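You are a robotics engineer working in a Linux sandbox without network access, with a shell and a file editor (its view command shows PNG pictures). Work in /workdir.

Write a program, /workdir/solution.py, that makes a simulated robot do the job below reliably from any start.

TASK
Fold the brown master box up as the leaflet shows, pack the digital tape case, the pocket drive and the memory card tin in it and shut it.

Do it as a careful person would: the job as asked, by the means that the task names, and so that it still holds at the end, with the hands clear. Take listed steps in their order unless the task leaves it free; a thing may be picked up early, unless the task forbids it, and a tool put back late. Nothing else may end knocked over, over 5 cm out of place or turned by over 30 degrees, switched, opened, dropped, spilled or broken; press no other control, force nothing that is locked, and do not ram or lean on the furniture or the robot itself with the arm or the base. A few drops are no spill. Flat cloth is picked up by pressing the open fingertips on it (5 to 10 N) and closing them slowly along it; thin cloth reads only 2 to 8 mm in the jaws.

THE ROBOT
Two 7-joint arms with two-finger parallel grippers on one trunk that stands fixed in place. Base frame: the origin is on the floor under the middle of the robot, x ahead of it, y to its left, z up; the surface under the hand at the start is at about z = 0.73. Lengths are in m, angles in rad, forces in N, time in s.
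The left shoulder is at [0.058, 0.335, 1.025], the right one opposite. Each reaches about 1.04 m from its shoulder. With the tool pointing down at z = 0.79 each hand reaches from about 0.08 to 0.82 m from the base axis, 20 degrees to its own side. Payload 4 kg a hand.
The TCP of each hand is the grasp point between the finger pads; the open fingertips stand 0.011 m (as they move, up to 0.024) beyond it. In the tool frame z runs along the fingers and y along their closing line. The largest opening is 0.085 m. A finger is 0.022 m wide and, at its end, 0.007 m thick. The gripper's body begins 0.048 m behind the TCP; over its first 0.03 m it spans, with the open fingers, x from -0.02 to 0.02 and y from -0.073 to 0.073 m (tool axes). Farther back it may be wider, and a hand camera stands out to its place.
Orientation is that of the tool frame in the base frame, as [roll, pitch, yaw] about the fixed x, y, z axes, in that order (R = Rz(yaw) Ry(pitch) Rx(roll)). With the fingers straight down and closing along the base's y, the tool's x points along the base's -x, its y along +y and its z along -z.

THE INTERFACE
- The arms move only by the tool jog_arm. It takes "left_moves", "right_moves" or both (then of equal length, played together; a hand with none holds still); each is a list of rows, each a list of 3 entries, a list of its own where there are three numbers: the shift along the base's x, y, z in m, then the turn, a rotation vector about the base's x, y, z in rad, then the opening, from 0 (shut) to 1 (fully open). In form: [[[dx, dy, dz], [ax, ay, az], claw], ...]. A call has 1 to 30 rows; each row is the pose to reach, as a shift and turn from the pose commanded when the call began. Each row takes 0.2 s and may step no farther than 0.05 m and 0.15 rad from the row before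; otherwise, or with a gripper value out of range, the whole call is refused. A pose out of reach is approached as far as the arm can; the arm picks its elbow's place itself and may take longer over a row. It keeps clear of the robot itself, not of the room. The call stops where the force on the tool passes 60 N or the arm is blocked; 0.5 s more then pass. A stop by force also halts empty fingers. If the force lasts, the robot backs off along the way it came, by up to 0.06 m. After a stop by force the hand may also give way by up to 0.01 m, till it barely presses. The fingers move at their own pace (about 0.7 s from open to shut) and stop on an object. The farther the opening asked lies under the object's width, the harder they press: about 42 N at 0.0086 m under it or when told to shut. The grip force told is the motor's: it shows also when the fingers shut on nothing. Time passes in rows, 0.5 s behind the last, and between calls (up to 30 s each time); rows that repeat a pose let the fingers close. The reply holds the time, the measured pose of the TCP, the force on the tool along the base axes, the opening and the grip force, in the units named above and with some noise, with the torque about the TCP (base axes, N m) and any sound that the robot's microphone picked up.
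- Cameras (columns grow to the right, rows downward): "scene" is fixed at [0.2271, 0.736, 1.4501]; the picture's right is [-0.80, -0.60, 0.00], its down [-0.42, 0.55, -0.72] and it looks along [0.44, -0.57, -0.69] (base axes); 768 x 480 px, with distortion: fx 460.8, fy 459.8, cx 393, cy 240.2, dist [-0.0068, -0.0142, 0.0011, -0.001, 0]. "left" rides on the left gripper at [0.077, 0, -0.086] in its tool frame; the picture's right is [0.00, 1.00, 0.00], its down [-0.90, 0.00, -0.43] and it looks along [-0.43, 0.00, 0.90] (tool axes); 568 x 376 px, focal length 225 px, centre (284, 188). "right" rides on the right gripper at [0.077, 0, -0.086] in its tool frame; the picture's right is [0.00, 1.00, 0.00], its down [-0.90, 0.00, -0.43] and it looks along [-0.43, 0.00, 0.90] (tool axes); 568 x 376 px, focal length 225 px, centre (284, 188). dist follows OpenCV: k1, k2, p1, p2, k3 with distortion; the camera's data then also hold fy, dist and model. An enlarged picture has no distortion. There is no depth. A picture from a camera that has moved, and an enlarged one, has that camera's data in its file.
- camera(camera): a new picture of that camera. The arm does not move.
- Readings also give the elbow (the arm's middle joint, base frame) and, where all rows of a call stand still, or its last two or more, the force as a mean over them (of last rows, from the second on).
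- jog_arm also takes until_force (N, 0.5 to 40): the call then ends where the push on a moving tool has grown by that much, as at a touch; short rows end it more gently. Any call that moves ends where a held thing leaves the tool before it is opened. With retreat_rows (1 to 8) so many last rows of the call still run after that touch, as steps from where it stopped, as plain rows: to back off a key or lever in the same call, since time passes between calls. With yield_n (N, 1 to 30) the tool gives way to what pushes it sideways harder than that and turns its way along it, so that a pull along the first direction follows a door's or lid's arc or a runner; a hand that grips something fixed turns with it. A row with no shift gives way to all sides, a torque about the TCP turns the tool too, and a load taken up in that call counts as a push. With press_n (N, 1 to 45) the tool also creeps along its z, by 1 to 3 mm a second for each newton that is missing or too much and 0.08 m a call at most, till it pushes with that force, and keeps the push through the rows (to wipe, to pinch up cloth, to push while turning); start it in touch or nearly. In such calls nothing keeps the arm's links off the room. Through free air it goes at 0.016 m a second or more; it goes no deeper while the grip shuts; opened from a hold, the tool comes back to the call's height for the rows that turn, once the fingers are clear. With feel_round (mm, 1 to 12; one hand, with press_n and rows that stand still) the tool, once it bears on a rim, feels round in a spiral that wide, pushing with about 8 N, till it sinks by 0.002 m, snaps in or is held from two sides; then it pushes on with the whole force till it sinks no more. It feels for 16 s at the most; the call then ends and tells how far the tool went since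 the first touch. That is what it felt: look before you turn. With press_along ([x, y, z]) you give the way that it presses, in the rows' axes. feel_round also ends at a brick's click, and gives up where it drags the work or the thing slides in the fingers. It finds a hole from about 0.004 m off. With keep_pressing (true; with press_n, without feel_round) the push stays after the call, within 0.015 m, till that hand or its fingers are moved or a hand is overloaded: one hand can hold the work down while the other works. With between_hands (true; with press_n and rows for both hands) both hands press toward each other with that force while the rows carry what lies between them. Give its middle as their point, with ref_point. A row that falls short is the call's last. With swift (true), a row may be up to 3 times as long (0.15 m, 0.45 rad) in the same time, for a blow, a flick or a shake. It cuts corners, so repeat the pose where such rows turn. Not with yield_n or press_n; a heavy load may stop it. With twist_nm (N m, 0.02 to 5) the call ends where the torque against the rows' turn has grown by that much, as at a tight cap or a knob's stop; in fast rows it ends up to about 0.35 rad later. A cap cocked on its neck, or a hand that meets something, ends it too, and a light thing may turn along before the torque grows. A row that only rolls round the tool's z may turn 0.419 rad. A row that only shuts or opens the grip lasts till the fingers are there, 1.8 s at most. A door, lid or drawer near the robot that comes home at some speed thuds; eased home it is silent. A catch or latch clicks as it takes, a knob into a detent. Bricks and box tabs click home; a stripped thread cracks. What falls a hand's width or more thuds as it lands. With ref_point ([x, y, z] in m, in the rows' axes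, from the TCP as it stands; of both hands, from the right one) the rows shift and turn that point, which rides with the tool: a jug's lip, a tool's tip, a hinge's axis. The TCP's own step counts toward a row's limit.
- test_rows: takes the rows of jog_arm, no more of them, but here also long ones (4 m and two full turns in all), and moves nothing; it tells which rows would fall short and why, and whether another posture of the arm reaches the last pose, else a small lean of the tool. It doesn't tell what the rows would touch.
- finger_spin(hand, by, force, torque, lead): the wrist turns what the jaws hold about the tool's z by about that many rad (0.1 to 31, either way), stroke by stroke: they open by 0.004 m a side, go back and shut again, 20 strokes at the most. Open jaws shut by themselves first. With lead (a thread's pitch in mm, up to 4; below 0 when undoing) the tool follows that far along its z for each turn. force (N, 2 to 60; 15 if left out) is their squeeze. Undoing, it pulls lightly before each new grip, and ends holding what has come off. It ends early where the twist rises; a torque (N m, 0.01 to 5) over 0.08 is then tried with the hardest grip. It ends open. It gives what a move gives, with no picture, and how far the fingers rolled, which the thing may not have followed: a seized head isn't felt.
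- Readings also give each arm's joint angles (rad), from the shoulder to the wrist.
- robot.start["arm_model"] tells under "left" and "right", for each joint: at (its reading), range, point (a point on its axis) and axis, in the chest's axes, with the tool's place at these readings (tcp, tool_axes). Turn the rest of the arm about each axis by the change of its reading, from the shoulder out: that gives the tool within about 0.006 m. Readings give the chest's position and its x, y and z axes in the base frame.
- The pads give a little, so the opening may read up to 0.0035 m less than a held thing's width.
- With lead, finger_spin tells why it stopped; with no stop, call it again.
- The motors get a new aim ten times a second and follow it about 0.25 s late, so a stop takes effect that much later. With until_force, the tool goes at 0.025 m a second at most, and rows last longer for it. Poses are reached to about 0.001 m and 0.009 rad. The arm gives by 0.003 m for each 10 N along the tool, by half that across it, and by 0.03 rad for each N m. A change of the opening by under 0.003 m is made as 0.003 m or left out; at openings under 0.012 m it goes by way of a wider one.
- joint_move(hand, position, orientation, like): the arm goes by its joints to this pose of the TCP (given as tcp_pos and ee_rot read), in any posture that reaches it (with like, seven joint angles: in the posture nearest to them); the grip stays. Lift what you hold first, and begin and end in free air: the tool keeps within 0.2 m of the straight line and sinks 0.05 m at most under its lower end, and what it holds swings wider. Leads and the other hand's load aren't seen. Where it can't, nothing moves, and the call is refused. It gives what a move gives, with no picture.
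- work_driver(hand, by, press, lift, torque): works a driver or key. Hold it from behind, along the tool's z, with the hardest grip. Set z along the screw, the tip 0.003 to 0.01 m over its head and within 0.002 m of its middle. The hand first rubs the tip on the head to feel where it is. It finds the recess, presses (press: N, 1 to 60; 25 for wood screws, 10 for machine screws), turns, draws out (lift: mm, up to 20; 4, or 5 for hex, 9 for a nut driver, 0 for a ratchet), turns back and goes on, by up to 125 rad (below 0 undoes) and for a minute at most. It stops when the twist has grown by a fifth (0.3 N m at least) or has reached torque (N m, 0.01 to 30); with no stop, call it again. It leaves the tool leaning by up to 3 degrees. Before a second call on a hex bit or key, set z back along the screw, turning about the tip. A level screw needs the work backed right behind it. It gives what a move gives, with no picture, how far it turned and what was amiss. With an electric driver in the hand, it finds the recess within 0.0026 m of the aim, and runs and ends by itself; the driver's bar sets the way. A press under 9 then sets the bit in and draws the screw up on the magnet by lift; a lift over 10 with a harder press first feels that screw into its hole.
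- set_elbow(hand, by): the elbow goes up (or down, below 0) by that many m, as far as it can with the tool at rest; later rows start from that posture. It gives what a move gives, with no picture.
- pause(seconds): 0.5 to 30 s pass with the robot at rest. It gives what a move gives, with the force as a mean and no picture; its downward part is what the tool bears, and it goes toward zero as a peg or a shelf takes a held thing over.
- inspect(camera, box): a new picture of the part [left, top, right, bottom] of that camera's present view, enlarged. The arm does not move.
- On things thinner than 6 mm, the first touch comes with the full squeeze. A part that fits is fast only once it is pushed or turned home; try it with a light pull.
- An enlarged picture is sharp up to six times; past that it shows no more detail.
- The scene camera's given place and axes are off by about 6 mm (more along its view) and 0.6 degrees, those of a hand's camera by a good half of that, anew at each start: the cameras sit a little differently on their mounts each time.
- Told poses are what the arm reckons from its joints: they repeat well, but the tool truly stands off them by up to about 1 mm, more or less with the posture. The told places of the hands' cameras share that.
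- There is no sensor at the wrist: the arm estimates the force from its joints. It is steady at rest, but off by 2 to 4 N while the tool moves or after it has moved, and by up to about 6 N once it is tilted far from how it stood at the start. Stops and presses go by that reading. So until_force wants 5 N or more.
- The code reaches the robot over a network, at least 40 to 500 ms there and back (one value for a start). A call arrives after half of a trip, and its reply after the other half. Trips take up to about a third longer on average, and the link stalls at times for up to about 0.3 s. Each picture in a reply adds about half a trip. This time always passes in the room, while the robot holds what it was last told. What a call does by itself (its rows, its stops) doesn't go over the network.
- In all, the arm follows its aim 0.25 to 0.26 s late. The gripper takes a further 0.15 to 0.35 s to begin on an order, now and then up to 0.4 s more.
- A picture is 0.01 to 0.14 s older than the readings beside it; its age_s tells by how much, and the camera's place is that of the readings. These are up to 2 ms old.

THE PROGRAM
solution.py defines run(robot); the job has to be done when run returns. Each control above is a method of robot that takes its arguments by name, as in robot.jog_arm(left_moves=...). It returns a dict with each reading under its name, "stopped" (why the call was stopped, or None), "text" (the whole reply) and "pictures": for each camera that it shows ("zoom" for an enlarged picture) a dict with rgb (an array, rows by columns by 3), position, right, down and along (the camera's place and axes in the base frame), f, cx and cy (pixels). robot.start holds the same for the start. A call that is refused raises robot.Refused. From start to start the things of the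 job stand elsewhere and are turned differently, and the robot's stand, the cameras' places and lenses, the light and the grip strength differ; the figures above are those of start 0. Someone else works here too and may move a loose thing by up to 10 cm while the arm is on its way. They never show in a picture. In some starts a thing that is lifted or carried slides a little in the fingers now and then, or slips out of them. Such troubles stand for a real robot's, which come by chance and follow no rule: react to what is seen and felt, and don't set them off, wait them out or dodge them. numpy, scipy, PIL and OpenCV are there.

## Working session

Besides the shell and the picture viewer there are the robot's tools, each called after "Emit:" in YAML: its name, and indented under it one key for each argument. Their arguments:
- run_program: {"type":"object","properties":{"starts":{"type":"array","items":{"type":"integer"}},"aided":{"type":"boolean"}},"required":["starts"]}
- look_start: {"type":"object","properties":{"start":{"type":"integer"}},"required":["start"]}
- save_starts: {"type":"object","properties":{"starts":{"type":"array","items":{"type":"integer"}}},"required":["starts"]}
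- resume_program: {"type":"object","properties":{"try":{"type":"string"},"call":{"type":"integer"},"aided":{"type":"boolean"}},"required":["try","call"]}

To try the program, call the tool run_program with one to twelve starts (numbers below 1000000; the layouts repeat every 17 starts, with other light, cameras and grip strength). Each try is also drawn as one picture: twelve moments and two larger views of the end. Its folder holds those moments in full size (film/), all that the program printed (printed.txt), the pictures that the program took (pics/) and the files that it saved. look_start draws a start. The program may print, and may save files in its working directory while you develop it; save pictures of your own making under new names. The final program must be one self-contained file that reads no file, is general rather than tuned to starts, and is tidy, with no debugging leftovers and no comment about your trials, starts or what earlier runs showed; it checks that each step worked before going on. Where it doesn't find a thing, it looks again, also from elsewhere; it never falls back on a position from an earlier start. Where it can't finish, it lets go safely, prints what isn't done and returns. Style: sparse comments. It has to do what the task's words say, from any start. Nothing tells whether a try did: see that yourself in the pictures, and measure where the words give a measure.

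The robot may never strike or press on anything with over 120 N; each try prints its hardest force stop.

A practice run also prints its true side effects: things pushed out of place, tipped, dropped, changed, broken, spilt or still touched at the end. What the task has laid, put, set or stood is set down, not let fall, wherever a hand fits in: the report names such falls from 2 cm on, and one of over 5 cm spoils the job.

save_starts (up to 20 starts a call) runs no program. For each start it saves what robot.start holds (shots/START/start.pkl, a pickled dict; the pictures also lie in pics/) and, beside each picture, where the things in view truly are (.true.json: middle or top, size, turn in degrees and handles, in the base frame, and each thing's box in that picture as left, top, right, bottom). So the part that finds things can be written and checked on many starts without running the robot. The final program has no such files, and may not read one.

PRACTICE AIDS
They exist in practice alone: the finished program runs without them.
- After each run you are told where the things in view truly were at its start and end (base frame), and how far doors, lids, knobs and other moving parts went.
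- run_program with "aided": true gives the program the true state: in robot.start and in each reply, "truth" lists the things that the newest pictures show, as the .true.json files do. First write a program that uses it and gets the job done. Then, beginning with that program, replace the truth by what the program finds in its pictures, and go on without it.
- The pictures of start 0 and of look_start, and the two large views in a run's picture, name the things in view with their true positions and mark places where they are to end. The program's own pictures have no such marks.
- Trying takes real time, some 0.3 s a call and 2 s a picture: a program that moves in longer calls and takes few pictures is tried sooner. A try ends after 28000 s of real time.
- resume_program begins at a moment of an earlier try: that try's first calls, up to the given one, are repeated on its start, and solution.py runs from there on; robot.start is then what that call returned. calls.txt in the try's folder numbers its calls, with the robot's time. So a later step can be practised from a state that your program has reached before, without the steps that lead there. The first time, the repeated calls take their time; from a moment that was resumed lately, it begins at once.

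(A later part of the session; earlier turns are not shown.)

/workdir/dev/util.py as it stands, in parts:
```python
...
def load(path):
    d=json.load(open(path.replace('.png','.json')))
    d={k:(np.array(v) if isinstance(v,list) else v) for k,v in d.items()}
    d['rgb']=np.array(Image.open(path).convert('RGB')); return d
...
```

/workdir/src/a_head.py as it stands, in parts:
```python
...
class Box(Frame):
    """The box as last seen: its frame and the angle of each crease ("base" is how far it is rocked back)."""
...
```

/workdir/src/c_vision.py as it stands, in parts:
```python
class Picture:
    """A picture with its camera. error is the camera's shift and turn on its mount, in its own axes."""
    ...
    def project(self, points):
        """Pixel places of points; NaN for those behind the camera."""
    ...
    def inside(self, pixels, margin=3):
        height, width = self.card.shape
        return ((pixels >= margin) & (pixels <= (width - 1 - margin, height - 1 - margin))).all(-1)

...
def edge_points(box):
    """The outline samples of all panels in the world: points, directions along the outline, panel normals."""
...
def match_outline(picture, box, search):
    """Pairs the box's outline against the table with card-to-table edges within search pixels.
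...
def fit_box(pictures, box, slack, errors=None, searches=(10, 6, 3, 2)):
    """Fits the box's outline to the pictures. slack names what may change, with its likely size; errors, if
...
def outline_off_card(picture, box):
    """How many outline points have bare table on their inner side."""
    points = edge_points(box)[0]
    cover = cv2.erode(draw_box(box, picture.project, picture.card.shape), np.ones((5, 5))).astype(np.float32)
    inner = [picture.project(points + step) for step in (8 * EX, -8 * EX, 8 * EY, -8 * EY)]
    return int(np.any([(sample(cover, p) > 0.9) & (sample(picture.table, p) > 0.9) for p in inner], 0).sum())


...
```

```bash
cd /workdir; cat src/d_job.py; cat dev/hooks.py dev/build.sh
```

```text
FAR_SIDE, NEAR_SIDE = ("side", 1), ("side", -1)
EARS = [("ear", 1, -1), ("ear", 1, 1), ("ear", -1, 1), ("ear", -1, -1)]
WINGS = [("wing", 1), ("wing", -1)]
BACK_CREASE = np.array([86.5, 1.5])
WALL_TOP = 57.0


class Job:
    def __init__(self, robot):
        self.robot = robot
        self.arms = Arms(robot)
        self.errors = {camera: np.zeros(6) for camera in MOUNT_SLACK}
        self.box = None
        self.floor = {LEFT: 0.0, RIGHT: 0.0}
        self.holding = set()

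    # Seeing

    def take(self, camera):
        if camera in SHOULDER and camera not in self.holding:
            self.arms.settle(camera)
        return Picture(camera, self.robot.camera(camera=camera)["pictures"][camera], self.errors[camera])

    def try_fit(self, pictures, box, creases):
        slack = dict(x=8, y=8, yaw=3, **{}) | {name: 5 for name in creases}
        box, _, matched, doubt = fit_box(pictures, box, slack)
        wrong = sum(outline_off_card(picture, box) for picture in pictures)
        good = matched > 50 and wrong < 0.2 * matched and max(doubt["x"], doubt["y"], 3 * doubt["yaw"]) < 1.0
        return box if good else None

    def look(self, hand, *creases):
        """Finds the box again. Returns how far it has moved."""
        self.pictures = [self.take(hand)]
        box = self.try_fit(self.pictures, self.box, creases)
        if box is None:
            self.pictures += [self.take("scene"), self.take(other(hand))]
            box = self.try_fit(self.pictures, self.box, creases)
        if box is None:
            guess = search_box(self.pictures, self.box, self.box.yaw + np.arange(-45, 46, 5))
            box = self.try_fit(self.pictures, guess, creases)
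        if box is None:
            raise Failed("the box can't be made out")
        moved = np.hypot(box.x - self.box.x, box.y - self.box.y) + 3 * abs(box.yaw - self.box.yaw)
        self.box = box
        return moved

    def hover(self, hand, pose, *creases):
        """Goes to pose(), which follows the box, and looks, till the box is where it was thought to be."""
        for _ in range(3):
            self.go(hand, pose(), hold=1)
            if self.look(hand, *creases) < 15:
                return
        raise Failed("the box doesn't stay in place")

    def measure(self, hand, name, low, high):
        picture = self.take(hand)
        angles = np.arange(low, high + 0.1, 1.0)
        self.box.angles[name] = angles[np.argmax(crease_scores(picture, self.box, name, angles))]
        return self.box.angles[name]

    def survey(self):
        """Finds the blank, the cameras' mount errors and the free part of the table."""
        pictures = [Picture(camera, data, self.errors[camera]) for camera, data in self.robot.start["pictures"].items()]
        box = search_box(pictures, Box(550, 200, 0), range(-180, 180, 6))
        box = fit_box(pictures, box, dict(x=30, y=30, yaw=8), dict(self.errors), (14, 10, 6, 3))[0]
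        view = Frame(min(box.x, 600), np.clip(box.y, 100, 260), 0)
        for left, right in (((0, 190, 210, 90, 0, 0), (0, -230, 190, 35, 0, -15)),
                            ((0, 200, 150, 180, 0, 22), (0, -110, 150, 0, 0, -28)),
                            ((0, 190, 190, 270, 0, 0), (0, -190, 230, -80, -10, -15))):
            self.arms.move_both({hand: [view.hand(p[:3], p[3], FULL_OPENING, p[4:])]
                                 for hand, p in ((LEFT, left), (RIGHT, right))}, hold=1)
            pictures += [self.take(LEFT), self.take(RIGHT)]
        self.box, share, _, _ = fit_box(pictures, box, dict(x=30, y=30, yaw=8), self.errors, (10, 6, 3, 2, 2))
        self.table = np.max([plan_view(picture, picture.table, TABLE_Z) for picture in pictures], 0) > 0.6
        self.table |= cv2.dilate(self.footprint(self.box), np.ones((3, 3))) > 0
        bare = np.max([plan_view(picture, picture.table, TABLE_Z) for picture in pictures], 0) > 0.6
        columns = np.abs(GRID[0, :, 1] - self.box.y) < 450
        nearest = GRID[np.argmax(cv2.erode(bare.astype(np.uint8), np.ones((3, 3)))[:, columns], 0), 0, 0] - CELL
        self.edge = np.percentile(nearest[nearest > GRID[0, 0, 0]], 30)
        blocked = (~self.table & (GRID[..., 0] > self.edge + 12)).astype(np.uint8)
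        self.room = cv2.distanceTransform(1 - cv2.morphologyEx(blocked, cv2.MORPH_OPEN, np.ones((3, 3))),
                                          cv2.DIST_L2, 5) * CELL
        self.go(RIGHT, view.hand((0, -190, 200), 0, 0, (0, -20)))

    @staticmethod
    def footprint(box):
        return draw_box(box, lambda points: ((points[:, :2] - GRID[0, 0]) / CELL)[:, ::-1], GRID.shape[:2])

    def clearance(self, box, x, y, yaw):
        points = edge_points(Box(x, y, yaw, box.z, box.angles))[0]
        return sample(self.room, ((points[:, :2] - GRID[0, 0]) / CELL)[:, ::-1]).min()

    def free_place(self, least_y, margin):
        """Where the box, square to the robot, is in reach of both hands and clear of other things."""
        x = max(500, self.edge + 85)
        places = [(x + dx, y) for y in range(least_y, 330, 5) for dx in (0, -15, 15, 30)]
        return max(places, key=lambda p: 10 * min(self.clearance(self.box, *p, 0), margin) - p[1] - abs(p[0] - x))

    # Moving

    def go(self, hand, *path, **options):
        ended = self.arms.move(hand, *path, **options)
        if ended in ("blocked", "reach"):
            raise Failed(f"the {hand} hand " + ("is blocked" if ended == "blocked" else "can't reach"))
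        return ended

    def reaching(self, hand, frame, tip, yaw, opening=0.0, lean=(0, 0)):
        """Like frame.hand, but leaning further toward the shoulder where the arm would be too short."""
        toward = (frame.local(SHOULDER[hand]) - tip)[:2]
        for extra in range(0, 46, 3):
            pose = frame.hand(tip, yaw, opening, lean + extra * toward / np.linalg.norm(toward))
            if wrist_distance(hand, pose) < WRIST_REACH:
                break
        return pose

    def hold(self, hand, spot, yaw, lean, force, drag=(0, 0), creases=()):
        """Presses on the box at spot with shut fingers, and stays so."""
        def above(height):
            return self.reaching(hand, self.box, np.add(spot, (0, 0, height)), yaw, 0, lean)

        self.hover(hand, lambda: above(100), *creases)
        self.go(hand, above(6), hold=1)
        toward = (SHOULDER[hand] - self.box.world(spot)) * (1, 1, 0)
        along = 0.3 * toward / np.linalg.norm(toward) - EZ + yawed(self.box.yaw) @ (*drag, 0)
        self.holding.add(hand)
        self.go(hand, self.arms.aim[hand], hold=6, press_n=force, keep_pressing=True,
                press_along=(along / np.linalg.norm(along)).tolist())
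        if self.arms.force(hand)[2] < 0.5 * force:
            raise Failed("the box can't be held down")

    def release(self, hand, height=100):
        self.arms.settle(hand)
        start = self.arms.aim[hand]
        self.go(hand, shifted(start, 40 * EZ), step=20, hold=1)
        self.holding.discard(hand)
        self.arms.settle(hand)
        self.go(hand, shifted(start, height * EZ))

    def tip_height(self, hand, finger=None):
        """Height over the table of the fingertip that lies toward finger."""
        pose = self.arms.pose(hand)
        axes = tool_axes(pose)
        side = 0 if finger is None else np.sign(axes[:, 1] @ yawed(self.box.yaw) @ (*finger, 0))
        return (pose[:3] + axes @ (0, side * pose[6] / 2, finger_reach(pose[6])))[2] - self.box.z

    # Step 1: the blank flat and square in front of the robot

    def lay_out(self):
        def fingers(frame, height):
            return {LEFT: self.reaching(LEFT, frame, (0, 200, height), 250),
                    RIGHT: self.reaching(RIGHT, frame, (0, -70, height), 0, 0, (0, -25))}

        def both(*stations, **options):
            poses = [fingers(*station) for station in stations]
            if self.arms.move_both({hand: [pose[hand] for pose in poses] for hand in SHOULDER}, **options):
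                raise Failed("the blank can't be slid into place")

        goal = np.array([*self.free_place(170, 38), 0.0])
        for _ in range(7):
            both((self.box, 110), hold=1)
            if self.look(LEFT) > 15:
                continue
            start = np.array([self.box.x, self.box.y, self.box.yaw])
            if (np.abs(goal - start) < (8, 6, 2)).all():
                return
            paths = [np.vstack([np.linspace(start, start + (*unit(start[2] + 90) * back, 0), 4)[1:],
                                np.linspace(start + (*unit(start[2] + 90) * back, 0), goal, 9)[1:]])
                     for back in (0, 20, 40, 60)]
            path = max(paths, key=lambda path: min(20, *(self.clearance(self.box, *p) for p in path[2:])))
            both((self.box, 12))
            both((self.box, -2), step=6, hold=1)
            both(*[(Frame(*p), -2) for p in path], step=10, hold=1)
            both((Frame(*goal), 10), step=30)
            self.box = Box(*(goal + 0.1 * (start - goal) * np.minimum(1, (100, 100, 20) / np.abs(start - goal + 1e-9))))
        raise Failed("the blank can't be slid into place")

    # Folding a panel that lies on the table: one finger hooks its edge and takes it round the crease

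    def bend(self, hand, name, along, top, yaw, length, seconds=6.0, opening=68.0, end_opening=68.0, end_lean=6.0):
        """Returns the force with which the panel pushed back at the end."""
        _, point, out, _ = PANELS[name]
        out = np.array(out, float)
        crease = np.add(point, along)
        radius = length - 9

        def at(r, z, lean=6.0, width=opening):
            return self.box.hand((*(crease + out * r), z), yaw, width, out * lean, out)

        def arc(angle):
            (c, s), up = unit(angle), np.interp(angle, (45, 90), (0, 1))
            return at(radius * c + up * 1.5 * s, radius * s + up * 1.5 * (1 - c) + (1 - up) * self.floor[hand],
                      np.interp(angle, (80, 150), (6, end_lean)), np.interp(angle, (70, 120), (opening, end_opening)))

        self.hover(hand, lambda: at(length + 10, 85))
        start = self.box.angles[name]
        if start < 30:
            self.go(hand, at(length + 8, 8), hold=1)
            if self.go(hand, at(length + 8, -4), until_force=5) and self.tip_height(hand, out) > -3:
                self.floor[hand] = self.tip_height(hand, out)
            floor = self.floor[hand]
            if start < 8:
                self.go(hand, at(length + 8, floor + 0.3), at(length + 3, floor), at(radius, floor - 0.5), step=5)
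                self.go(hand, *map(arc, range(4, 41, 4)))
                self.go(hand, at(length + 2, 26), at(length + 8, 15), at(length + 8, floor + 2),
                        at(length + 8, floor + 0.2), step=20)
            self.go(hand, at(length + 3, floor), at(radius, floor), step=5)
            start = 5
        else:
            start -= 25
            self.go(hand, at(length + 10, radius * unit(start)[1]))
        self.go(hand, *map(arc, [*np.arange(start, top - 1, 6), top]), hold=1)
        self.arms.wait(seconds)
        pushed = self.arms.force(hand)
        if top > 100:
            self.go(hand, *map(arc, np.arange(top - 10, 90, -10)), at(22, length - 6, 6, min(opening, end_opening + 20)),
                    at(22, length + 40, 6, min(opening, end_opening + 20)), hold=1)
        else:
            self.go(hand, at(length, 0.6 * length), at(length + 12, 0.5 * length), step=20)
            self.go(hand, at(length + 12, 85), hold=1)
        return np.linalg.norm(pushed - self.arms.force(hand))

    def crease(self, hand, name, along, top, most, wanted, **style):
        """Bends the panel, again and further if need be, till it rests at the wanted angle."""
        for _ in range(4):
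            self.bend(hand, name, along, top, **style)
            rest = self.measure(hand, name, -5, 110)
            if rest >= wanted:
                return
            if rest > 0.4 * top:
                top = min(most, top + 1.6 * (wanted + 3 - rest))
        raise Failed(f"the {label(name)} doesn't stay folded")

    # Step 2

    def raise_sides(self):
        self.go(LEFT, self.box.hand((60, 120, 130), 270, 68))
        self.hold(RIGHT, (0, -45, CARD), 0, (0, -28), 30)
        for name in (FAR_SIDE, NEAR_SIDE):
            self.crease(LEFT, name, (0, 25), 154, 165, 81, yaw=270, length=52.5)
        self.release(RIGHT)

    # Step 3: each ear is taken between the fingers and rolled round its crease

    def turn_ear(self, name, top):
        _, sx, sy = name
        sense, first_yaw = sx * sy, 90 if sx * sy > 0 else 270
        slant = turn((0, 3 * sx, 0))

        def at(angle, opening, z=35):
            tip = (sx * 96.5, sy * 83.5, 1.5) + slant @ (yawed(sense * angle) @ (0, 38 * sy, 0) + EZ * z)
            return self.box.hand(tip, first_yaw + sense * angle, opening, (3 * sx, 0))

        start = self.box.angles[name] - 5
        self.hover(LEFT, lambda: at(start, 36, 90))
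        self.go(LEFT, at(start, 36))
        self.go(LEFT, at(start, 4.5), hold=3)
        self.go(LEFT, *[at(angle, 4.5) for angle in np.arange(top, start, -7.5)[::-1]], hold=1)
        self.arms.wait(6)
        self.go(LEFT, *[at(angle, 4.5) for angle in np.linspace(top, 88, 9)[1:]], *[at(88, 14)] * 3, at(88, 14, 90), hold=1)

    def turn_ears(self):
        self.hold(RIGHT, (50, -178, CARD), 0, (0, -35), 12)
        for name in EARS:
            top = 143
            for _ in range(3):
                self.turn_ear(name, top)
                rest = self.measure(LEFT, name, -15, 110)
                if rest >= 77:
                    break
                if rest > 55:
                    top = min(155, top + 1.6 * (84 - rest))
            else:
                raise Failed(f"the {label(name)} doesn't stay folded")
        self.release(RIGHT)

    # Steps 4 and 5

    def lift_front(self):
        self.go(RIGHT, self.box.hand((50, -260, 110), 0, 56, (0, -20)))
        self.hold(LEFT, (-15, -125, CARD), 180, (0, 30), 30, drag=(0, -0.2))
        for _ in range(3):
            self.bend(RIGHT, "inner", (53, 2.7), 65, yaw=0, length=57.5, seconds=1, opening=56, end_opening=56)
            if self.measure(RIGHT, "inner", -5, 60) > 12:
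                break
        else:
            raise Failed("the front wall can't be lifted")
        self.go(RIGHT, self.box.hand((30, -230, 85), 0, 0, (0, -20)))
        self.release(LEFT)

    def roll_front(self):
        def at(y, z, lean, opening, x=0):
            return self.box.hand((x, y, z), 0, opening, (0, -lean), (0, 1))

        def plough(angle):
            lean = np.interp(angle, (17, 90), (35, 15))
            rim = (-86.5, 1.5) + 109 * unit(180 - angle)
            return at(*(rim - 16 * unit(90 + lean) - 11 * unit(lean)), lean, 0)

        self.hold(LEFT, (0, 55, CARD), 180, (0, 30), 25)
        self.hover(RIGHT, lambda: at(-215, 85, 20, 0))
        self.go(RIGHT, at(-215, 50, 20, 0), at(-215, 30, 35, 0), hold=1)
        self.go(RIGHT, at(-212, 5, 35, 0), at(-197, 5, 35, 0), step=10)
        self.go(RIGHT, *map(plough, range(15, 91, 5)), hold=1)
        self.go(RIGHT, at(-73, 87, 15, 25), at(-53, 79, 14, 52), at(-46, 68, 13, 52), at(-44, 58, 12, 52), step=5, hold=1)
        self.go(RIGHT, at(-45, 48, 10, 45), at(-49, 39, 8, 39.5), at(-55, 31, 6, 33), at(-61.2, 26, 4, 27), step=4, hold=1)
        self.go(RIGHT, at(-72.4, 21.3, 0, 16), step=3, hold=2)
        self.go(RIGHT, at(-80, 21, 0, 7), step=3, hold=5)
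        self.box.angles.update(front=90, top=75, inner=104, **{})
        for name in EARS[::3] + [FAR_SIDE, NEAR_SIDE]:
            self.box.angles[name] = 89
        self.go(RIGHT, at(-80, 21, 0, 10), hold=3)
        self.go(RIGHT, at(-78.2, 14, 0, 10, 25), step=10, hold=1)
        self.go(RIGHT, at(-79.7, 14, 0, 7, 25), hold=4)
        self.holding.add(RIGHT)
        self.release(LEFT)
        clicks = self.arms.clicks
        press = lambda y, z: self.box.hand((-60, y, z), 270, 0, (-15, 25))
        self.go(LEFT, self.box.hand((-50, 40, 100), 225, 0, (0, 25)), press(-70, 95), press(-82, 68), hold=1)
        for z in (60, 56, 52, 48, 44):
            self.go(LEFT, press(-82, z), step=3, hold=1)
        self.arms.wait(3)
        self.go(RIGHT, at(-68, 24, 0, 30, 25), step=4, hold=3)
        self.holding.discard(RIGHT)
        self.go(RIGHT, at(-68, 100, 0, 30, 25), at(-200, 150, 0, 30, 25))
        self.go(LEFT, press(-70, 95), press(0, 150))
        if self.arms.clicks - clicks < 2:
            raise Failed("the tabs don't click home")
        self.box.angles.update(top=84, inner=95)

    # Step 6: rocked back by its front wall, the tray folds the back wall against the table

    def on_front_wall(self, rock, opening, depth=27.0, lift=0.0, frame=None):
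        y, z = BACK_CREASE + yawed(-rock)[:2, :2] @ ((-83.3, depth) - BACK_CREASE)
        pose = (frame or self.box).hand((0, y, z + lift), 180, 9, (0, rock))
        return shifted(pose, opening=opening)

    def take_front_wall(self):
        self.hover(LEFT, lambda: self.on_front_wall(self.box.angles["base"], 36, 105), "base", "back")
        rock = self.box.angles["base"]
        self.go(LEFT, self.on_front_wall(rock, 36))
        self.go(LEFT, self.on_front_wall(rock, 5), hold=3)
        if not 6 < self.arms.width(LEFT) < 14:
            raise Failed("the front wall can't be gripped")

    def carry_tray(self, x, y):
        goal = Box(x, y, 0, self.box.z, self.box.angles)
        self.go(LEFT, self.on_front_wall(0, 5, lift=1), self.on_front_wall(0, 5, lift=1, frame=goal),
                self.on_front_wall(0, 5, frame=goal), step=20, hold=1)
        self.box = goal

    def raise_back(self):
        self.go(RIGHT, self.box.hand((0, -380, 200), 0))
        self.go(LEFT, self.box.hand((0, 0, 160), 215, 36))
        self.take_front_wall()
        self.carry_tray(*self.free_place(90, 45))
        self.go(LEFT, *[self.on_front_wall(rock, 5, lift=-1.5) for rock in np.linspace(0, 87, 21)[1:]], hold=1)
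        self.arms.wait(6)
        self.go(LEFT, *[self.on_front_wall(rock, 5) for rock in np.linspace(87, 37, 12)[1:]], hold=1)
        self.go(LEFT, self.on_front_wall(37, 36), hold=3)
        self.go(LEFT, self.on_front_wall(37, 36, 105), hold=1)
        self.box.angles["base"] = 34

    # Step 7

    def fold_lid_flaps(self):
        self.go(LEFT, self.box.hand((0, 200, 260), 200, 40, (0, 25)), self.box.hand((0, 350, 200), 270, 40))
        self.go(RIGHT, self.box.hand((0, -150, 260), 0, 0, (0, -35)), self.box.hand((0, 100, 200), 0, 0, (0, -35)))
        self.hold(RIGHT, (0, 185, CARD), 0, (0, -35), 30, creases=("base",))
        for name, lean in zip(WINGS, (6, 20)):
            self.crease(LEFT, name, (0, 250), 158, 172, 87, yaw=270, length=46, end_opening=30, end_lean=lean)
        self.go(LEFT, self.box.hand((0, 330, 130), 225, 50))
        self.crease(LEFT, "flap", (0, 0), 100, 115, 42, yaw=180, length=46.3, seconds=1, end_lean=30)
        self.release(RIGHT, 200)
        self.go(RIGHT, self.box.hand((0, -100, 260), 0, 0, (0, -35)), self.box.hand((0, -330, 220), 0))

    def lower_tray(self):
        self.go(LEFT, self.box.hand((0, 200, 220), 180, 36, (0, 20)))
        self.take_front_wall()
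        rock = self.box.angles["base"]
        self.go(LEFT, *[self.on_front_wall(angle, 5) for angle in np.linspace(rock, 0, 8)[1:]], hold=1)
        self.box.angles.update(base=0, back=rock)
        self.go(LEFT, self.on_front_wall(0, 36), hold=3)
        self.go(LEFT, self.on_front_wall(0, 36, 130), hold=1)
        self.look(LEFT, "back")
        self.go(LEFT, self.box.hand((0, 60, 250), 180), self.box.hand((0, 330, 260), 180),
                self.box.hand((0, 400, 230), 180, 0, (0, 15)))

    # Packing

    def locate(self, item):
        pictures = [self.take("scene"), self.take(RIGHT)]
        place, quality = find_item(pictures, item, TABLE_Z + 6)
        if quality < 0.35:
            raise Failed(f"the {item.name} isn't to be seen")
        return place

    def pack(self, item):
        place = self.locate(item)
        wide = item.width + 22
        for _ in range(3):
            place.yaw = wrapped(place.yaw + 50, 180) - 50
            self.go(RIGHT, self.reaching(RIGHT, place, (0, 0, 110), 0, FULL_OPENING), hold=1)
            seen, quality = find_item([self.take(RIGHT)], item, place.z, place)
            if quality > 0.5:
                place = seen
                break
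            place = self.locate(item)
        grip = item.width - 6
        pose = self.reaching(RIGHT, place, (0, 0, 0), 0, wide)
        self.go(RIGHT, shifted(pose, 28 * EZ), hold=1)
        self.go(RIGHT, shifted(pose, -10 * EZ), until_force=5)
        self.go(RIGHT, shifted(self.arms.aim[RIGHT], 5 * EZ))
        self.go(RIGHT, shifted(self.arms.aim[RIGHT], opening=grip), hold=3)
        if abs(self.arms.width(RIGHT) - item.width) > 4:
            raise Failed(f"the {item.name} can't be gripped")
        self.go(RIGHT, shifted(self.arms.aim[RIGHT], 75 * EZ), carrying=True)
        yaw = wrapped(item.heading + 50, 180) - 50
        slot = lambda z: shifted(self.box.hand((*item.slot, z), yaw, item.width), opening=grip)
        self.go(RIGHT, slot(85), carrying=True, hold=1)
        self.look(RIGHT)
        self.go(RIGHT, slot(85), slot(14), step=25, hold=1, carrying=True)
        self.go(RIGHT, slot(0), until_force=5, carrying=True)
        self.go(RIGHT, shifted(self.arms.aim[RIGHT], opening=item.width + 7), hold=3)
        self.go(RIGHT, shifted(self.arms.aim[RIGHT], 110 * EZ), step=30)

    # Step 8: one finger of the left hand rides on the lid, the other backs the box; the right tucks the flap in

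    def shut(self):
        def left(point, lean, opening):
            return self.box.hand((0, *point), 180, opening, (0, lean), (0, -1))

        def riding(angle):
            crease = BACK_CREASE + 54 * unit(np.interp(angle, (33, 60, 90, 120, 135), (33, 56, 78, 88, 90)))
            lean, opening = np.interp(angle, (90, 140), (42, 30)), np.interp(angle, (60, 110), (0, FULL_OPENING))
            along, outward, up, back = unit(angle), unit(angle - 90), unit(90 - lean), unit(180 - lean)
            if angle < 90 - lean:
                return left(crease + 162 * along + 1.5 * outward - 13 * back - 22 * up, lean, opening)
            proud = min((y * back + z * up) @ outward for y, z in ((0, 0), (7, 0), (13, 6)))
            distance = np.interp(angle, (90, 130, 150, 160, 180), (140, 95, 85, 78, 73))
            return left(crease + distance * along + (1.5 - proud) * outward, lean, opening)

        def right(y, z):
            return self.box.hand((0, *((y, z) - 7 * unit(42))), 0, 0, (0, -42))

        def on_flap(angle):
            return right(*((86.5, 55.5) + 161 * unit(160) + 38 * unit(160 + angle) + 1.5 * unit(70 + angle)))

        self.go(RIGHT, self.box.hand((0, -130, 170), -20, 0, (0, -25)))
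        self.hold(RIGHT, (0, -83, WALL_TOP), 0, (0, -42), 10, creases=("back",))
        self.hover(LEFT, lambda: left((340, 200), 42, 0), "back")
        self.go(LEFT, left((300, 90), 42, 0), left((272, 90), 42, 0))
        self.go(LEFT, *map(riding, np.arange(38, 149, 5)), hold=1)
        self.arms.settle(RIGHT)
        self.go(RIGHT, right(-95, 73), right(-145, 85), right(-120, 115), step=20)
        self.holding.discard(RIGHT)
        self.go(LEFT, riding(154), riding(160), hold=1)
        self.arms.settle(RIGHT)
        self.go(RIGHT, on_flap(35), *map(on_flap, range(45, 112, 6)), step=10, hold=1)
        self.arms.move_both({LEFT: [riding(166), riding(171), riding(176)],
                             RIGHT: [right(-65, 71.5), right(-67, 70), right(-69, 70)]}, step=3, hold=1)
        self.go(RIGHT, right(-95, 80), right(-155, 115), step=15)
        self.go(LEFT, riding(182), step=3, hold=1)
        self.arms.wait(2)
        start = self.arms.aim[LEFT]
        back = yawed(self.box.yaw) @ EY
        self.go(LEFT, shifted(start, 8 * back + 12 * EZ), step=5)
        self.go(LEFT, shifted(start, 40 * back + 150 * EZ), hold=1)
        self.box.angles.update(back=88, lid=92, flap=87)
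        self.look(LEFT)


def other(hand):
    return RIGHT if hand == LEFT else LEFT


def label(name):
    return {"side": "side wall", "wing": "lid's wing", "flap": "lid's flap"}.get(
        name if isinstance(name, str) else name[0], "ear")


import pickle, traceback, time
np.set_printoptions(precision=1, suppress=True, linewidth=200)
TN={'front':'front wall','top':'wall top','inner':'inner wall','back':'back wall','lid':'lid','flap':'lid flap'}
for sx,a in ((-1,'left'),(1,'right')):
    TN['side',sx]=a+' side'; TN['wing',sx]=a+' lid wing'
    for sy,b in ((-1,'front'),(1,'back')): TN['ear',sx,sy]=f'{a} {b} ear'
def short(n): return ''.join(w[0] for w in TN[n].split()).upper()
class Spy:
    def __init__(s,robot):
        s.r=robot; s.start=robot.start; s.Refused=robot.Refused; s.log=[]; s.T={}; s.calls=0; s.job=None; s.tag=''; s.peak=0
        s.eat(robot.start)
    def eat(s,r):
        s.last={t['name'].replace('brown master box ',''):t for t in r.get('truth',[])}; s.T.update(s.last)
    def __getattr__(s,k):
        f=getattr(s.r,k)
        def g(**a):
            r=f(**a); s.calls+=1
            if k=='camera':
                s.eat(r); import inspect
                s.log.append(dict(call=s.calls,tag=s.tag,fn=[x.function for x in inspect.stack()[2:6]],camera=a['camera'],data=r['pictures'][a['camera']],truth=s.last,box=s.job and s.job.box and dict(vars(s.job.box),angles=dict(s.job.box.angles)),errors={k:v.copy() for k,v in s.job.errors.items()} if s.job else None))
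            elif k!='test_rows':
                s.peak=max(s.peak,*[np.linalg.norm(r[h+'_force']) for h in SHOULDER if h not in s.job.holding],0)
                ex={k:v for k,v in r.items() if 'reach' in k or k=='heard'}
                if ex or (r['stopped'] and 'as was asked' not in r['stopped']): print('  !',s.calls,(r['stopped'] or '')[:90],str(ex)[:150])
            return r
        return g
    def angles(s,T=None): return ' '.join('%s=%.0f'%(short(n),(T or s.T)[k]['now']) for n,k in TN.items() if k in (T or s.T) and abs((T or s.T)[k]['now'])>1.5)
STEPS=['survey','lay_out','raise_sides','turn_ears','lift_front','roll_front','raise_back','fold_lid_flaps','lower_tray','pack0','pack1','pack2','shut']
def drive(robot,steps,state=None,truth_angles=True,final=True):
    spy=Spy(robot); job=spy.job=Job(spy)
    if state:
        d=pickle.loads(bytes.fromhex(state)); aim=d.pop('aim'); box=d.pop('box'); vars(job).update(d); job.box=Box(box['x'],box['y'],box['yaw'],box['z'],box['angles']); job.arms.aim=aim
        if 'room' in d: job.room=cv2.imdecode(d['room'],0).astype(np.float32)
    plain=job.measure
    def measure(hand,name,*a,**k):
        v=plain(hand,name,*a,**k); spy.log[-1]['measure']=name; t=spy.last.get(TN.get(name),{}).get('now')
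        if t is None and robot.start.get('truth'):
            spy.camera(camera='scene'); t=spy.last.get(TN.get(name),{}).get('now')
        print('  %s %.0f/%s'%(short(name) if name in TN else name,v,t),end='')
        if truth_angles and t is not None: job.box.angles[name]=v=t
        return v
    job.measure=measure
    try:
        for st in steps:
            spy.tag=st; spy.peak=0
            if callable(st): st(job,spy); continue
            job.pack(ITEMS[int(st[-1])]) if st[:4]=='pack' else getattr(job,st)()
            job.arms.wait(0.5)
            b=job.box; t=spy.T.get('brown master box')
            print(f"[{st}] c{spy.calls} t{job.arms.reading['time_s']:.0f} F{spy.peak:.0f} box {b.x:.0f},{b.y:.0f},{b.yaw:.1f}",'err',np.array([b.x-t['centre'][0]*1e3,b.y-t['centre'][1]*1e3,b.yaw-t['yaw']]) if t and not t.get('tilt') else '')
            d={k:v for k,v in vars(job).items() if k in ('errors','floor','holding','edge','places','board')}; d['aim']=dict(job.arms.aim); d['box']=dict(vars(b)); d['room']=cv2.imencode('.png',np.minimum(job.room,80).astype(np.uint8))[1]
            open(f'state_{st}.txt','w').write(f'{spy.calls} '+pickle.dumps(d).hex())
    except Exception as e:
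        print('FAILED in',spy.tag,'call',spy.calls,repr(e)); print(''.join(traceback.format_tb(e.__traceback__)[1:4]).replace('  File "solution.py", ','')[:600])
    if final:
        for c in ('scene','left','right'): spy.camera(camera=c)
        print('END',spy.angles())
    pickle.dump(spy.log,open('log.pkl','wb'))
    return job,spy
#!/bin/bash
# build.sh 'python body of run' [state file]
cd /workdir; cat src/a_head.py src/b_arms.py src/c_vision.py src/d_job.py dev/hooks.py > solution.py
if [ -n "$2" ]; then echo "STATE='$(cut -d' ' -f2 $2)'" >> solution.py; echo "state after call $(cut -d' ' -f1 $2) of that run"; else echo "STATE=None" >> solution.py; fi
printf 'def run(robot):\n    %s\n' "$1" >> solution.py; python -m py_compile solution.py
```

View /workdir/start0/pics/000_scene.png

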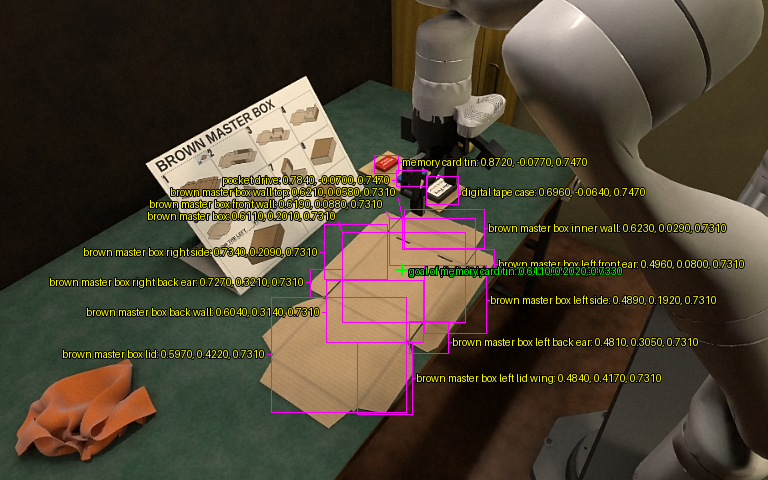

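```bash
cd /workdir; ls v | head -50; ls dev; ls runs/042_start1 runs/042_start1/pics | head -80; cat runs/042_start1/printed.txt; cat dev/mont.py
```

```text
all_left0.png
all_left1.png
all_scene0.png
all_scene1.png
lay.png
leaf.png
r.png
build.sh
e1.py
e10.py
e11.py
e12.py
e13.py
e14.py
e15.py
e16.py
e17.py
e18.py
e19.py
e2.py
e20.py
e21.py
e22.py
e3.py
e4.py
e5.py
e6.py
e7.py
e8.py
e9.py
hooks.py
lay.py
lib0.py
lib1.py
mont.py
t1.py
t2.py
top.py
util.py
runs/042_start1:
calls.txt
film
film.png
log.pkl
pics
printed.txt
solution.py
state_lay_out.txt
state_raise_sides.txt
state_survey.txt
state_turn_ears.txt

runs/042_start1/pics:
000_left.json
000_left.png
000_right.json
000_right.png
000_scene.json
000_scene.png
002_left.json
002_left.png
003_right.json
003_right.png
006_left.json
006_left.png
007_right.json
007_right.png
009_left.json
009_left.png
010_right.json
010_right.png
015_left.json
015_left.png
023_left.json
023_left.png
030_left.json
030_left.png
035_right.json
035_right.png
040_left.json
040_left.png
054_left.json
054_left.png
057_left.json
057_left.png
058_scene.json
058_scene.png
059_right.json
059_right.png
072_left.json
072_left.png
074_left.json
074_left.png
075_scene.json
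075_scene.png
076_right.json
076_right.png
089_left.json
089_left.png
091_left.json
091_left.png
092_scene.json
092_scene.png
093_right.json
093_right.png
106_left.json
106_left.png
111_right.json
111_right.png
116_left.json
116_left.png
117_scene.json
117_scene.png
118_right.json
118_right.png
125_left.json
125_left.png
127_left.json
127_left.png
[survey] c11 t18 F3 box 619,192,1.1 err [-0.5  0.4  0.1]
[lay_out] c26 t41 F11 box 504,172,-0.2 err [ 0.2 -0.5 -0.2]
  RS 83/82.7  LS -5/-0.1  LS 0/-0.0  LS 86/84.7[raise_sides] c88 t169 F13 box 506,173,-1.0 err [-3.1  0.3  1. ]
  RFE 83/83.4  RBE 84/83.7  LBE 84/84.4  LFE 86/84.6[turn_ears] c129 t270 F5 box 502,170,-1.7 err [-2.9  0.5  0.3]
  IW 25/2.3FAILED in lift_front call 151 Failed("the box can't be made out")
line 770, in lift_front
    self.bend(RIGHT, "inner", (53, 2.7), 65, yaw=0, length=57.5, seconds=1, opening=56, end_opening=56)
    ~~~~~~~~~^^^^^^^^^^^^^^^^^^^^^^^^^^^^^^^^^^^^^^^^^^^^^^^^^^^^^^^^^^^^^^^^^^^^^^^^^^^^^^^^^^^^^^^^^^
line 682, in bend
    self.hover(hand, lambda: at(length + 10, 85))
    ~~~~~~~~~~^^^^^^^^^^^^^^^^^^^^^^^^^^^^^^^^^^^
line 539, in hover
    if self.look(hand, *creases) < 15:
       ~~~~~~~~~^^^^^^^^^^^^^^^^

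END WT=20 IW=2 LS=85 LFE=85 LBE=84 RS=83 RFE=83 RBE=84
408.0 {'left': array([-6.2,  0.4,  2.3, -0.1,  0.1, -0.3]), 'right': array([-0.5,  4.9,  0.2, -0.1,  0.2, -0.4]), 'scene': array([-1.3,  7.9,  2.1,  0.7, -0.4,  0. ])}
import sys,glob
from PIL import Image
import numpy as np
run=sorted(glob.glob('runs/*'))[-1] if sys.argv[1]=='-' else glob.glob(f'runs/{sys.argv[1]}*')[0]
fs=sorted(glob.glob(f'{run}/{sys.argv[2]}'))
if len(sys.argv)>4: fs=eval('fs'+sys.argv[4]) if sys.argv[4].count(':') else [fs[i] for i in eval(sys.argv[4])]
n=int(sys.argv[3]); ims=[Image.open(f).convert('RGB') for f in fs]
W=min(1700//n,ims[0].size[0]); H=int(W*ims[0].size[1]/ims[0].size[0])
m=Image.new('RGB',(W*n,H*((len(ims)+n-1)//n)))
for j,im in enumerate(ims): m.paste(Image.fromarray((255*(np.array(im.resize((W,H),Image.LANCZOS))/255.)**0.75).astype(np.uint8)),((j%n)*W,(j//n)*H))
m.save('v/r.png'); print([f.split('/')[-1] for f in fs])
```

View /workdir/v/leaf.png

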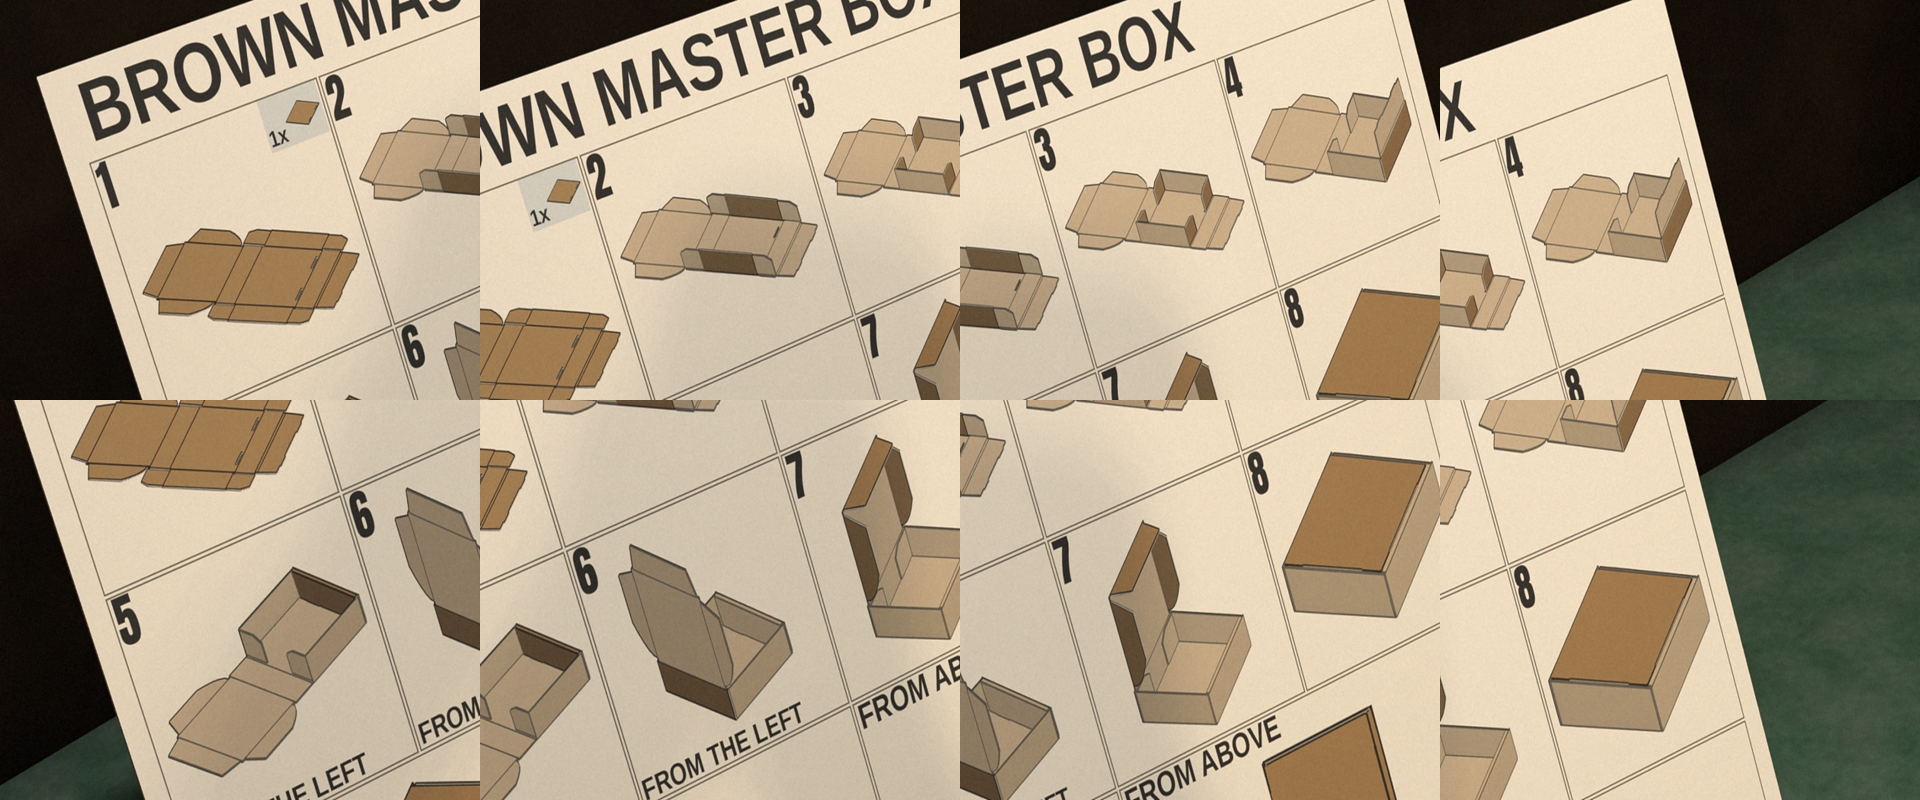

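```bash
cd /workdir; python dev/mont.py 042 'pics/1[2-9]*.png' 3; ls runs/042_start1/pics | grep png | tail -22 | tr '\n' ' '; python - <<'E'
import pickle
L=pickle.load(open('/workdir/runs/042_start1/log.pkl','rb'))
for d in L: print(d['call'],d['tag'],d['camera'],d['fn'],d.get('measure'))
E
```

```text
['125_left.png', '127_left.png', '135_left.png', '137_left.png', '144_left.png', '147_left.png', '154_left.png', '160_left.png', '165_right.png', '177_right.png', '179_right.png', '180_scene.png', '181_left.png', '182_scene.png', '183_left.png', '184_right.png']
093_right.png 106_left.png 111_right.png 116_left.png 117_scene.png 118_right.png 125_left.png 127_left.png 135_left.png 137_left.png 144_left.png 147_left.png 154_left.png 160_left.png 165_right.png 177_right.png 179_right.png 180_scene.png 181_left.png 182_scene.png 183_left.png 184_right.png 2 survey left ['survey', 'drive', 'run', '<module>'] None
3 survey right ['survey', 'drive', 'run', '<module>'] None
5 survey left ['survey', 'drive', 'run', '<module>'] None
6 survey right ['survey', 'drive', 'run', '<module>'] None
8 survey left ['survey', 'drive', 'run', '<module>'] None
9 survey right ['survey', 'drive', 'run', '<module>'] None
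13 lay_out left ['look', 'lay_out', 'drive', 'run'] None
19 lay_out left ['look', 'lay_out', 'drive', 'run'] None
25 lay_out left ['look', 'lay_out', 'drive', 'run'] None
29 raise_sides right ['look', 'hover', 'hold', 'raise_sides'] None
33 raise_sides left ['look', 'hover', 'bend', 'crease'] None
43 raise_sides left ['measure', 'measure', 'crease', 'raise_sides'] ('side', 1)
45 raise_sides left ['look', 'hover', 'bend', 'crease'] None
46 raise_sides scene ['look', 'hover', 'bend', 'crease'] None
47 raise_sides right ['look', 'hover', 'bend', 'crease'] None
57 raise_sides left ['measure', 'measure', 'crease', 'raise_sides'] ('side', -1)
59 raise_sides left ['look', 'hover', 'bend', 'crease'] None
60 raise_sides scene ['look', 'hover', 'bend', 'crease'] None
61 raise_sides right ['look', 'hover', 'bend', 'crease'] None
71 raise_sides left ['measure', 'measure', 'crease', 'raise_sides'] ('side', -1)
73 raise_sides left ['look', 'hover', 'bend', 'crease'] None
74 raise_sides scene ['look', 'hover', 'bend', 'crease'] None
75 raise_sides right ['look', 'hover', 'bend', 'crease'] None
85 raise_sides left ['measure', 'measure', 'crease', 'raise_sides'] ('side', -1)
90 turn_ears right ['look', 'hover', 'hold', 'turn_ears'] None
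94 turn_ears left ['look', 'hover', 'turn_ear', 'turn_ears'] None
95 turn_ears scene ['look', 'hover', 'turn_ear', 'turn_ears'] None
96 turn_ears right ['look', 'hover', 'turn_ear', 'turn_ears'] None
102 turn_ears left ['measure', 'measure', 'turn_ears', 'drive'] ('ear', 1, -1)
104 turn_ears left ['look', 'hover', 'turn_ear', 'turn_ears'] None
110 turn_ears left ['measure', 'measure', 'turn_ears', 'drive'] ('ear', 1, 1)
112 turn_ears left ['look', 'hover', 'turn_ear', 'turn_ears'] None
118 turn_ears left ['measure', 'measure', 'turn_ears', 'drive'] ('ear', -1, 1)
120 turn_ears left ['look', 'hover', 'turn_ear', 'turn_ears'] None
126 turn_ears left ['measure', 'measure', 'turn_ears', 'drive'] ('ear', -1, -1)
132 lift_front left ['look', 'hover', 'hold', 'lift_front'] None
136 lift_front right ['look', 'hover', 'bend', 'lift_front'] None
147 lift_front right ['measure', 'measure', 'lift_front', 'drive'] inner
149 lift_front right ['look', 'hover', 'bend', 'lift_front'] None
150 lift_front scene ['look', 'hover', 'bend', 'lift_front'] None
151 lift_front left ['look', 'hover', 'bend', 'lift_front'] None
152 lift_front scene ['run', '<module>', '_run_code', '_run_module_as_main'] None
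153 lift_front left ['run', '<module>', '_run_code', '_run_module_as_main'] None
154 lift_front right ['run', '<module>', '_run_code', '_run_module_as_main'] None
```

```bash
cd /workdir; cat > dev/off.py <<'E'
import pickle,glob,sys,time
for f in ('a_head','b_arms','c_vision','d_job'): exec(open(f'/workdir/src/{f}.py').read())
exec(open('/workdir/dev/hooks.py').read())
from PIL import Image
def load(run):
    return pickle.load(open(glob.glob(f'/workdir/runs/{run}*')[0]+'/log.pkl','rb'))
def pic(d): return Picture(d['camera'],d['data'],d['errors'][d['camera']])
def bx(d): b=d['box']; return Box(b['x'],b['y'],b['yaw'],b['z'],b['angles'])
def overlay(p,box,S=2,color=(0,255,255),match=True):
    im=cv2.resize((255*(np.asarray(p.data['rgb'])/255.)**0.75).astype(np.uint8),None,fx=S,fy=S,interpolation=cv2.INTER_CUBIC)
    if box is not None:
        px=p.project(edge_points(box)[0]); px=px[p.inside(px)]
        for q in px: cv2.circle(im,tuple(np.round((q+.5)*S-.5).astype(int)),1,color,-1)
        if match:
            m=match_outline(p,box,3)
            for q in m[2]: cv2.circle(im,tuple(np.round((q+.5)*S-.5).astype(int)),2,(255,0,0),-1)
    return im
def mont(ims,n,W=None,out='/workdir/v/r.png'):
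    W=W or 1700//n; H=int(W*376/568); m=np.zeros((H*((len(ims)+n-1)//n),W*n,3),np.uint8)
    for j,im in enumerate(ims): m[(j//n)*H:(j//n+1)*H,(j%n)*W:(j%n+1)*W]=cv2.resize(im,(W,H),interpolation=cv2.INTER_AREA)
    Image.fromarray(m).save(out)
def terr(b,d):
    t=d['truth'].get('brown master box')
    return np.array([b.x-t['centre'][0]*1e3,b.y-t['centre'][1]*1e3,b.yaw-t['yaw']]) if t else None
E
cat > dev/t3.py <<'E'
exec(open('/workdir/dev/off.py').read())
L=load('042'); ims=[]
for d in L:
    if d['fn'][0]=='look' and d['camera']!='scene':
        p=pic(d); b0=bx(d); t=time.time()
        b,share,matched,doubt=fit_box([p],b0,dict(x=8,y=8,yaw=3))
        print(d['call'],d['camera'],'sh %.2f m %d'%(share,matched),'wrong',outline_off_card(p,b),np.array(list(doubt.values()))*10,'moved',np.array([b.x-b0.x,b.y-b0.y,b.yaw-b0.yaw]),'err',terr(b,d),'%.2fs'%(time.time()-t))
        if d['call'] in (45,94,149,104,120,136): ims.append(overlay(p,b))
mont(ims,3)
E
python dev/t3.py
```

```text
13 left sh 0.56 m 160 wrong 0 [2.  2.3 0.6] moved [ 0.7 -1.   0.2] err [ 0.1 -0.6  0.3] 0.02s
19 left sh 0.38 m 107 wrong 0 [2.4 3.  0.7] moved [ 8.2  2.6 -0.4] err [ 0.2 -0.2  0.7] 0.02s
25 left sh 0.33 m 95 wrong 0 [2.4 3.1 0.7] moved [ 2.3  1.  -0.2] err [ 0.2 -0.5 -0.2] 0.02s
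29 right sh 0.60 m 144 wrong 0 [2.5 1.6 0.6] moved [-0.9  1.8 -0.3] err [-0.8  1.3 -0.5] 0.02s
33 left sh 0.46 m 92 wrong 0 [1.7 3.1 1.2] moved [ 1.1 -1.1 -0.1] err [ 0.3  0.2 -0.6] 0.02s
45 left sh 0.27 m 49 wrong 0 [3.3 5.  1.7] moved [-0.9  1.7  0.4] err [-0.6  1.9 -0.1] 0.02s
47 right sh 0.69 m 83 wrong 13 [17.8  6.6  3.6] moved [-1.3 -2.   0.4] err [-1.  -1.9 -0.2] 0.02s
59 left sh 0.27 m 47 wrong 0 [3.6 5.1 1.7] moved [ 2.1  0.7 -0.6] err [-0.8  1.8  0.3] 0.02s
61 right sh 0.68 m 85 wrong 0 [19.9  7.7  3.9] moved [ 0.5 -1.5 -1. ] err [-2.5 -0.5 -0.1] 0.02s
73 left sh 0.27 m 49 wrong 0 [3.2 5.  1.5] moved [ 1.3  0.5 -0.2] err [-0.7  0.8  0.1] 0.02s
75 right sh 0.69 m 87 wrong 13 [22.2  7.2  4.3] moved [ 0.4 -2.  -0.4] err [-1.6 -1.7 -0.1] 0.02s
90 right sh 0.83 m 155 wrong 0 [2.1 1.4 0.7] moved [-3.3 -4.5 -0.9] err [-1.4  0.9  0.1] 0.02s
94 left sh 0.46 m 48 wrong 0 [2.9 2.8 1.6] moved [ 0.9 -0.2 -0.1] err [-0.5  0.7  0. ] 0.02s
96 right sh 0.60 m 109 wrong 0 [4.8 1.4 1.4] moved [-0.9 -0.  -0.2] err [-2.3  0.8 -0.1] 0.02s
104 left sh 0.35 m 57 wrong 0 [3.1 3.8 0.9] moved [1.7 0.1 0.1] err [-0.2  0.9  0.2] 0.02s
112 left sh 0.21 m 65 wrong 0 [3.4 3.5 1.5] moved [-1.1 -1.4  0. ] err [-1.3 -0.5  0.2] 0.02s
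120 left sh 0.36 m 80 wrong 0 [2.8 1.5 1.2] moved [-0.6  2.1  0.1] err [-0.9  1.5  0.3] 0.02s
132 left sh 0.53 m 57 wrong 3 [4.9 2.3 1.9] moved [ 0.2 -0.5 -0.4] err [-1.8  1.1 -0.1] 0.02s
136 right sh 0.75 m 81 wrong 0 [2.9 1.4 1.2] moved [ 0.6 -0.8 -0.1] err [-1.2  0.2 -0.3] 0.02s
149 right sh 0.38 m 41 wrong 0 [3.7 2.8 2.1] moved [ 2.5  3.6 -1.3] err [ 1.3  3.8 -1.6] 0.02s
151 left sh 0.00 m 0 wrong 16 [80. 80. 30.] moved [0. 0. 0.] err [-1.2  0.2 -0.3] 0.02s
```

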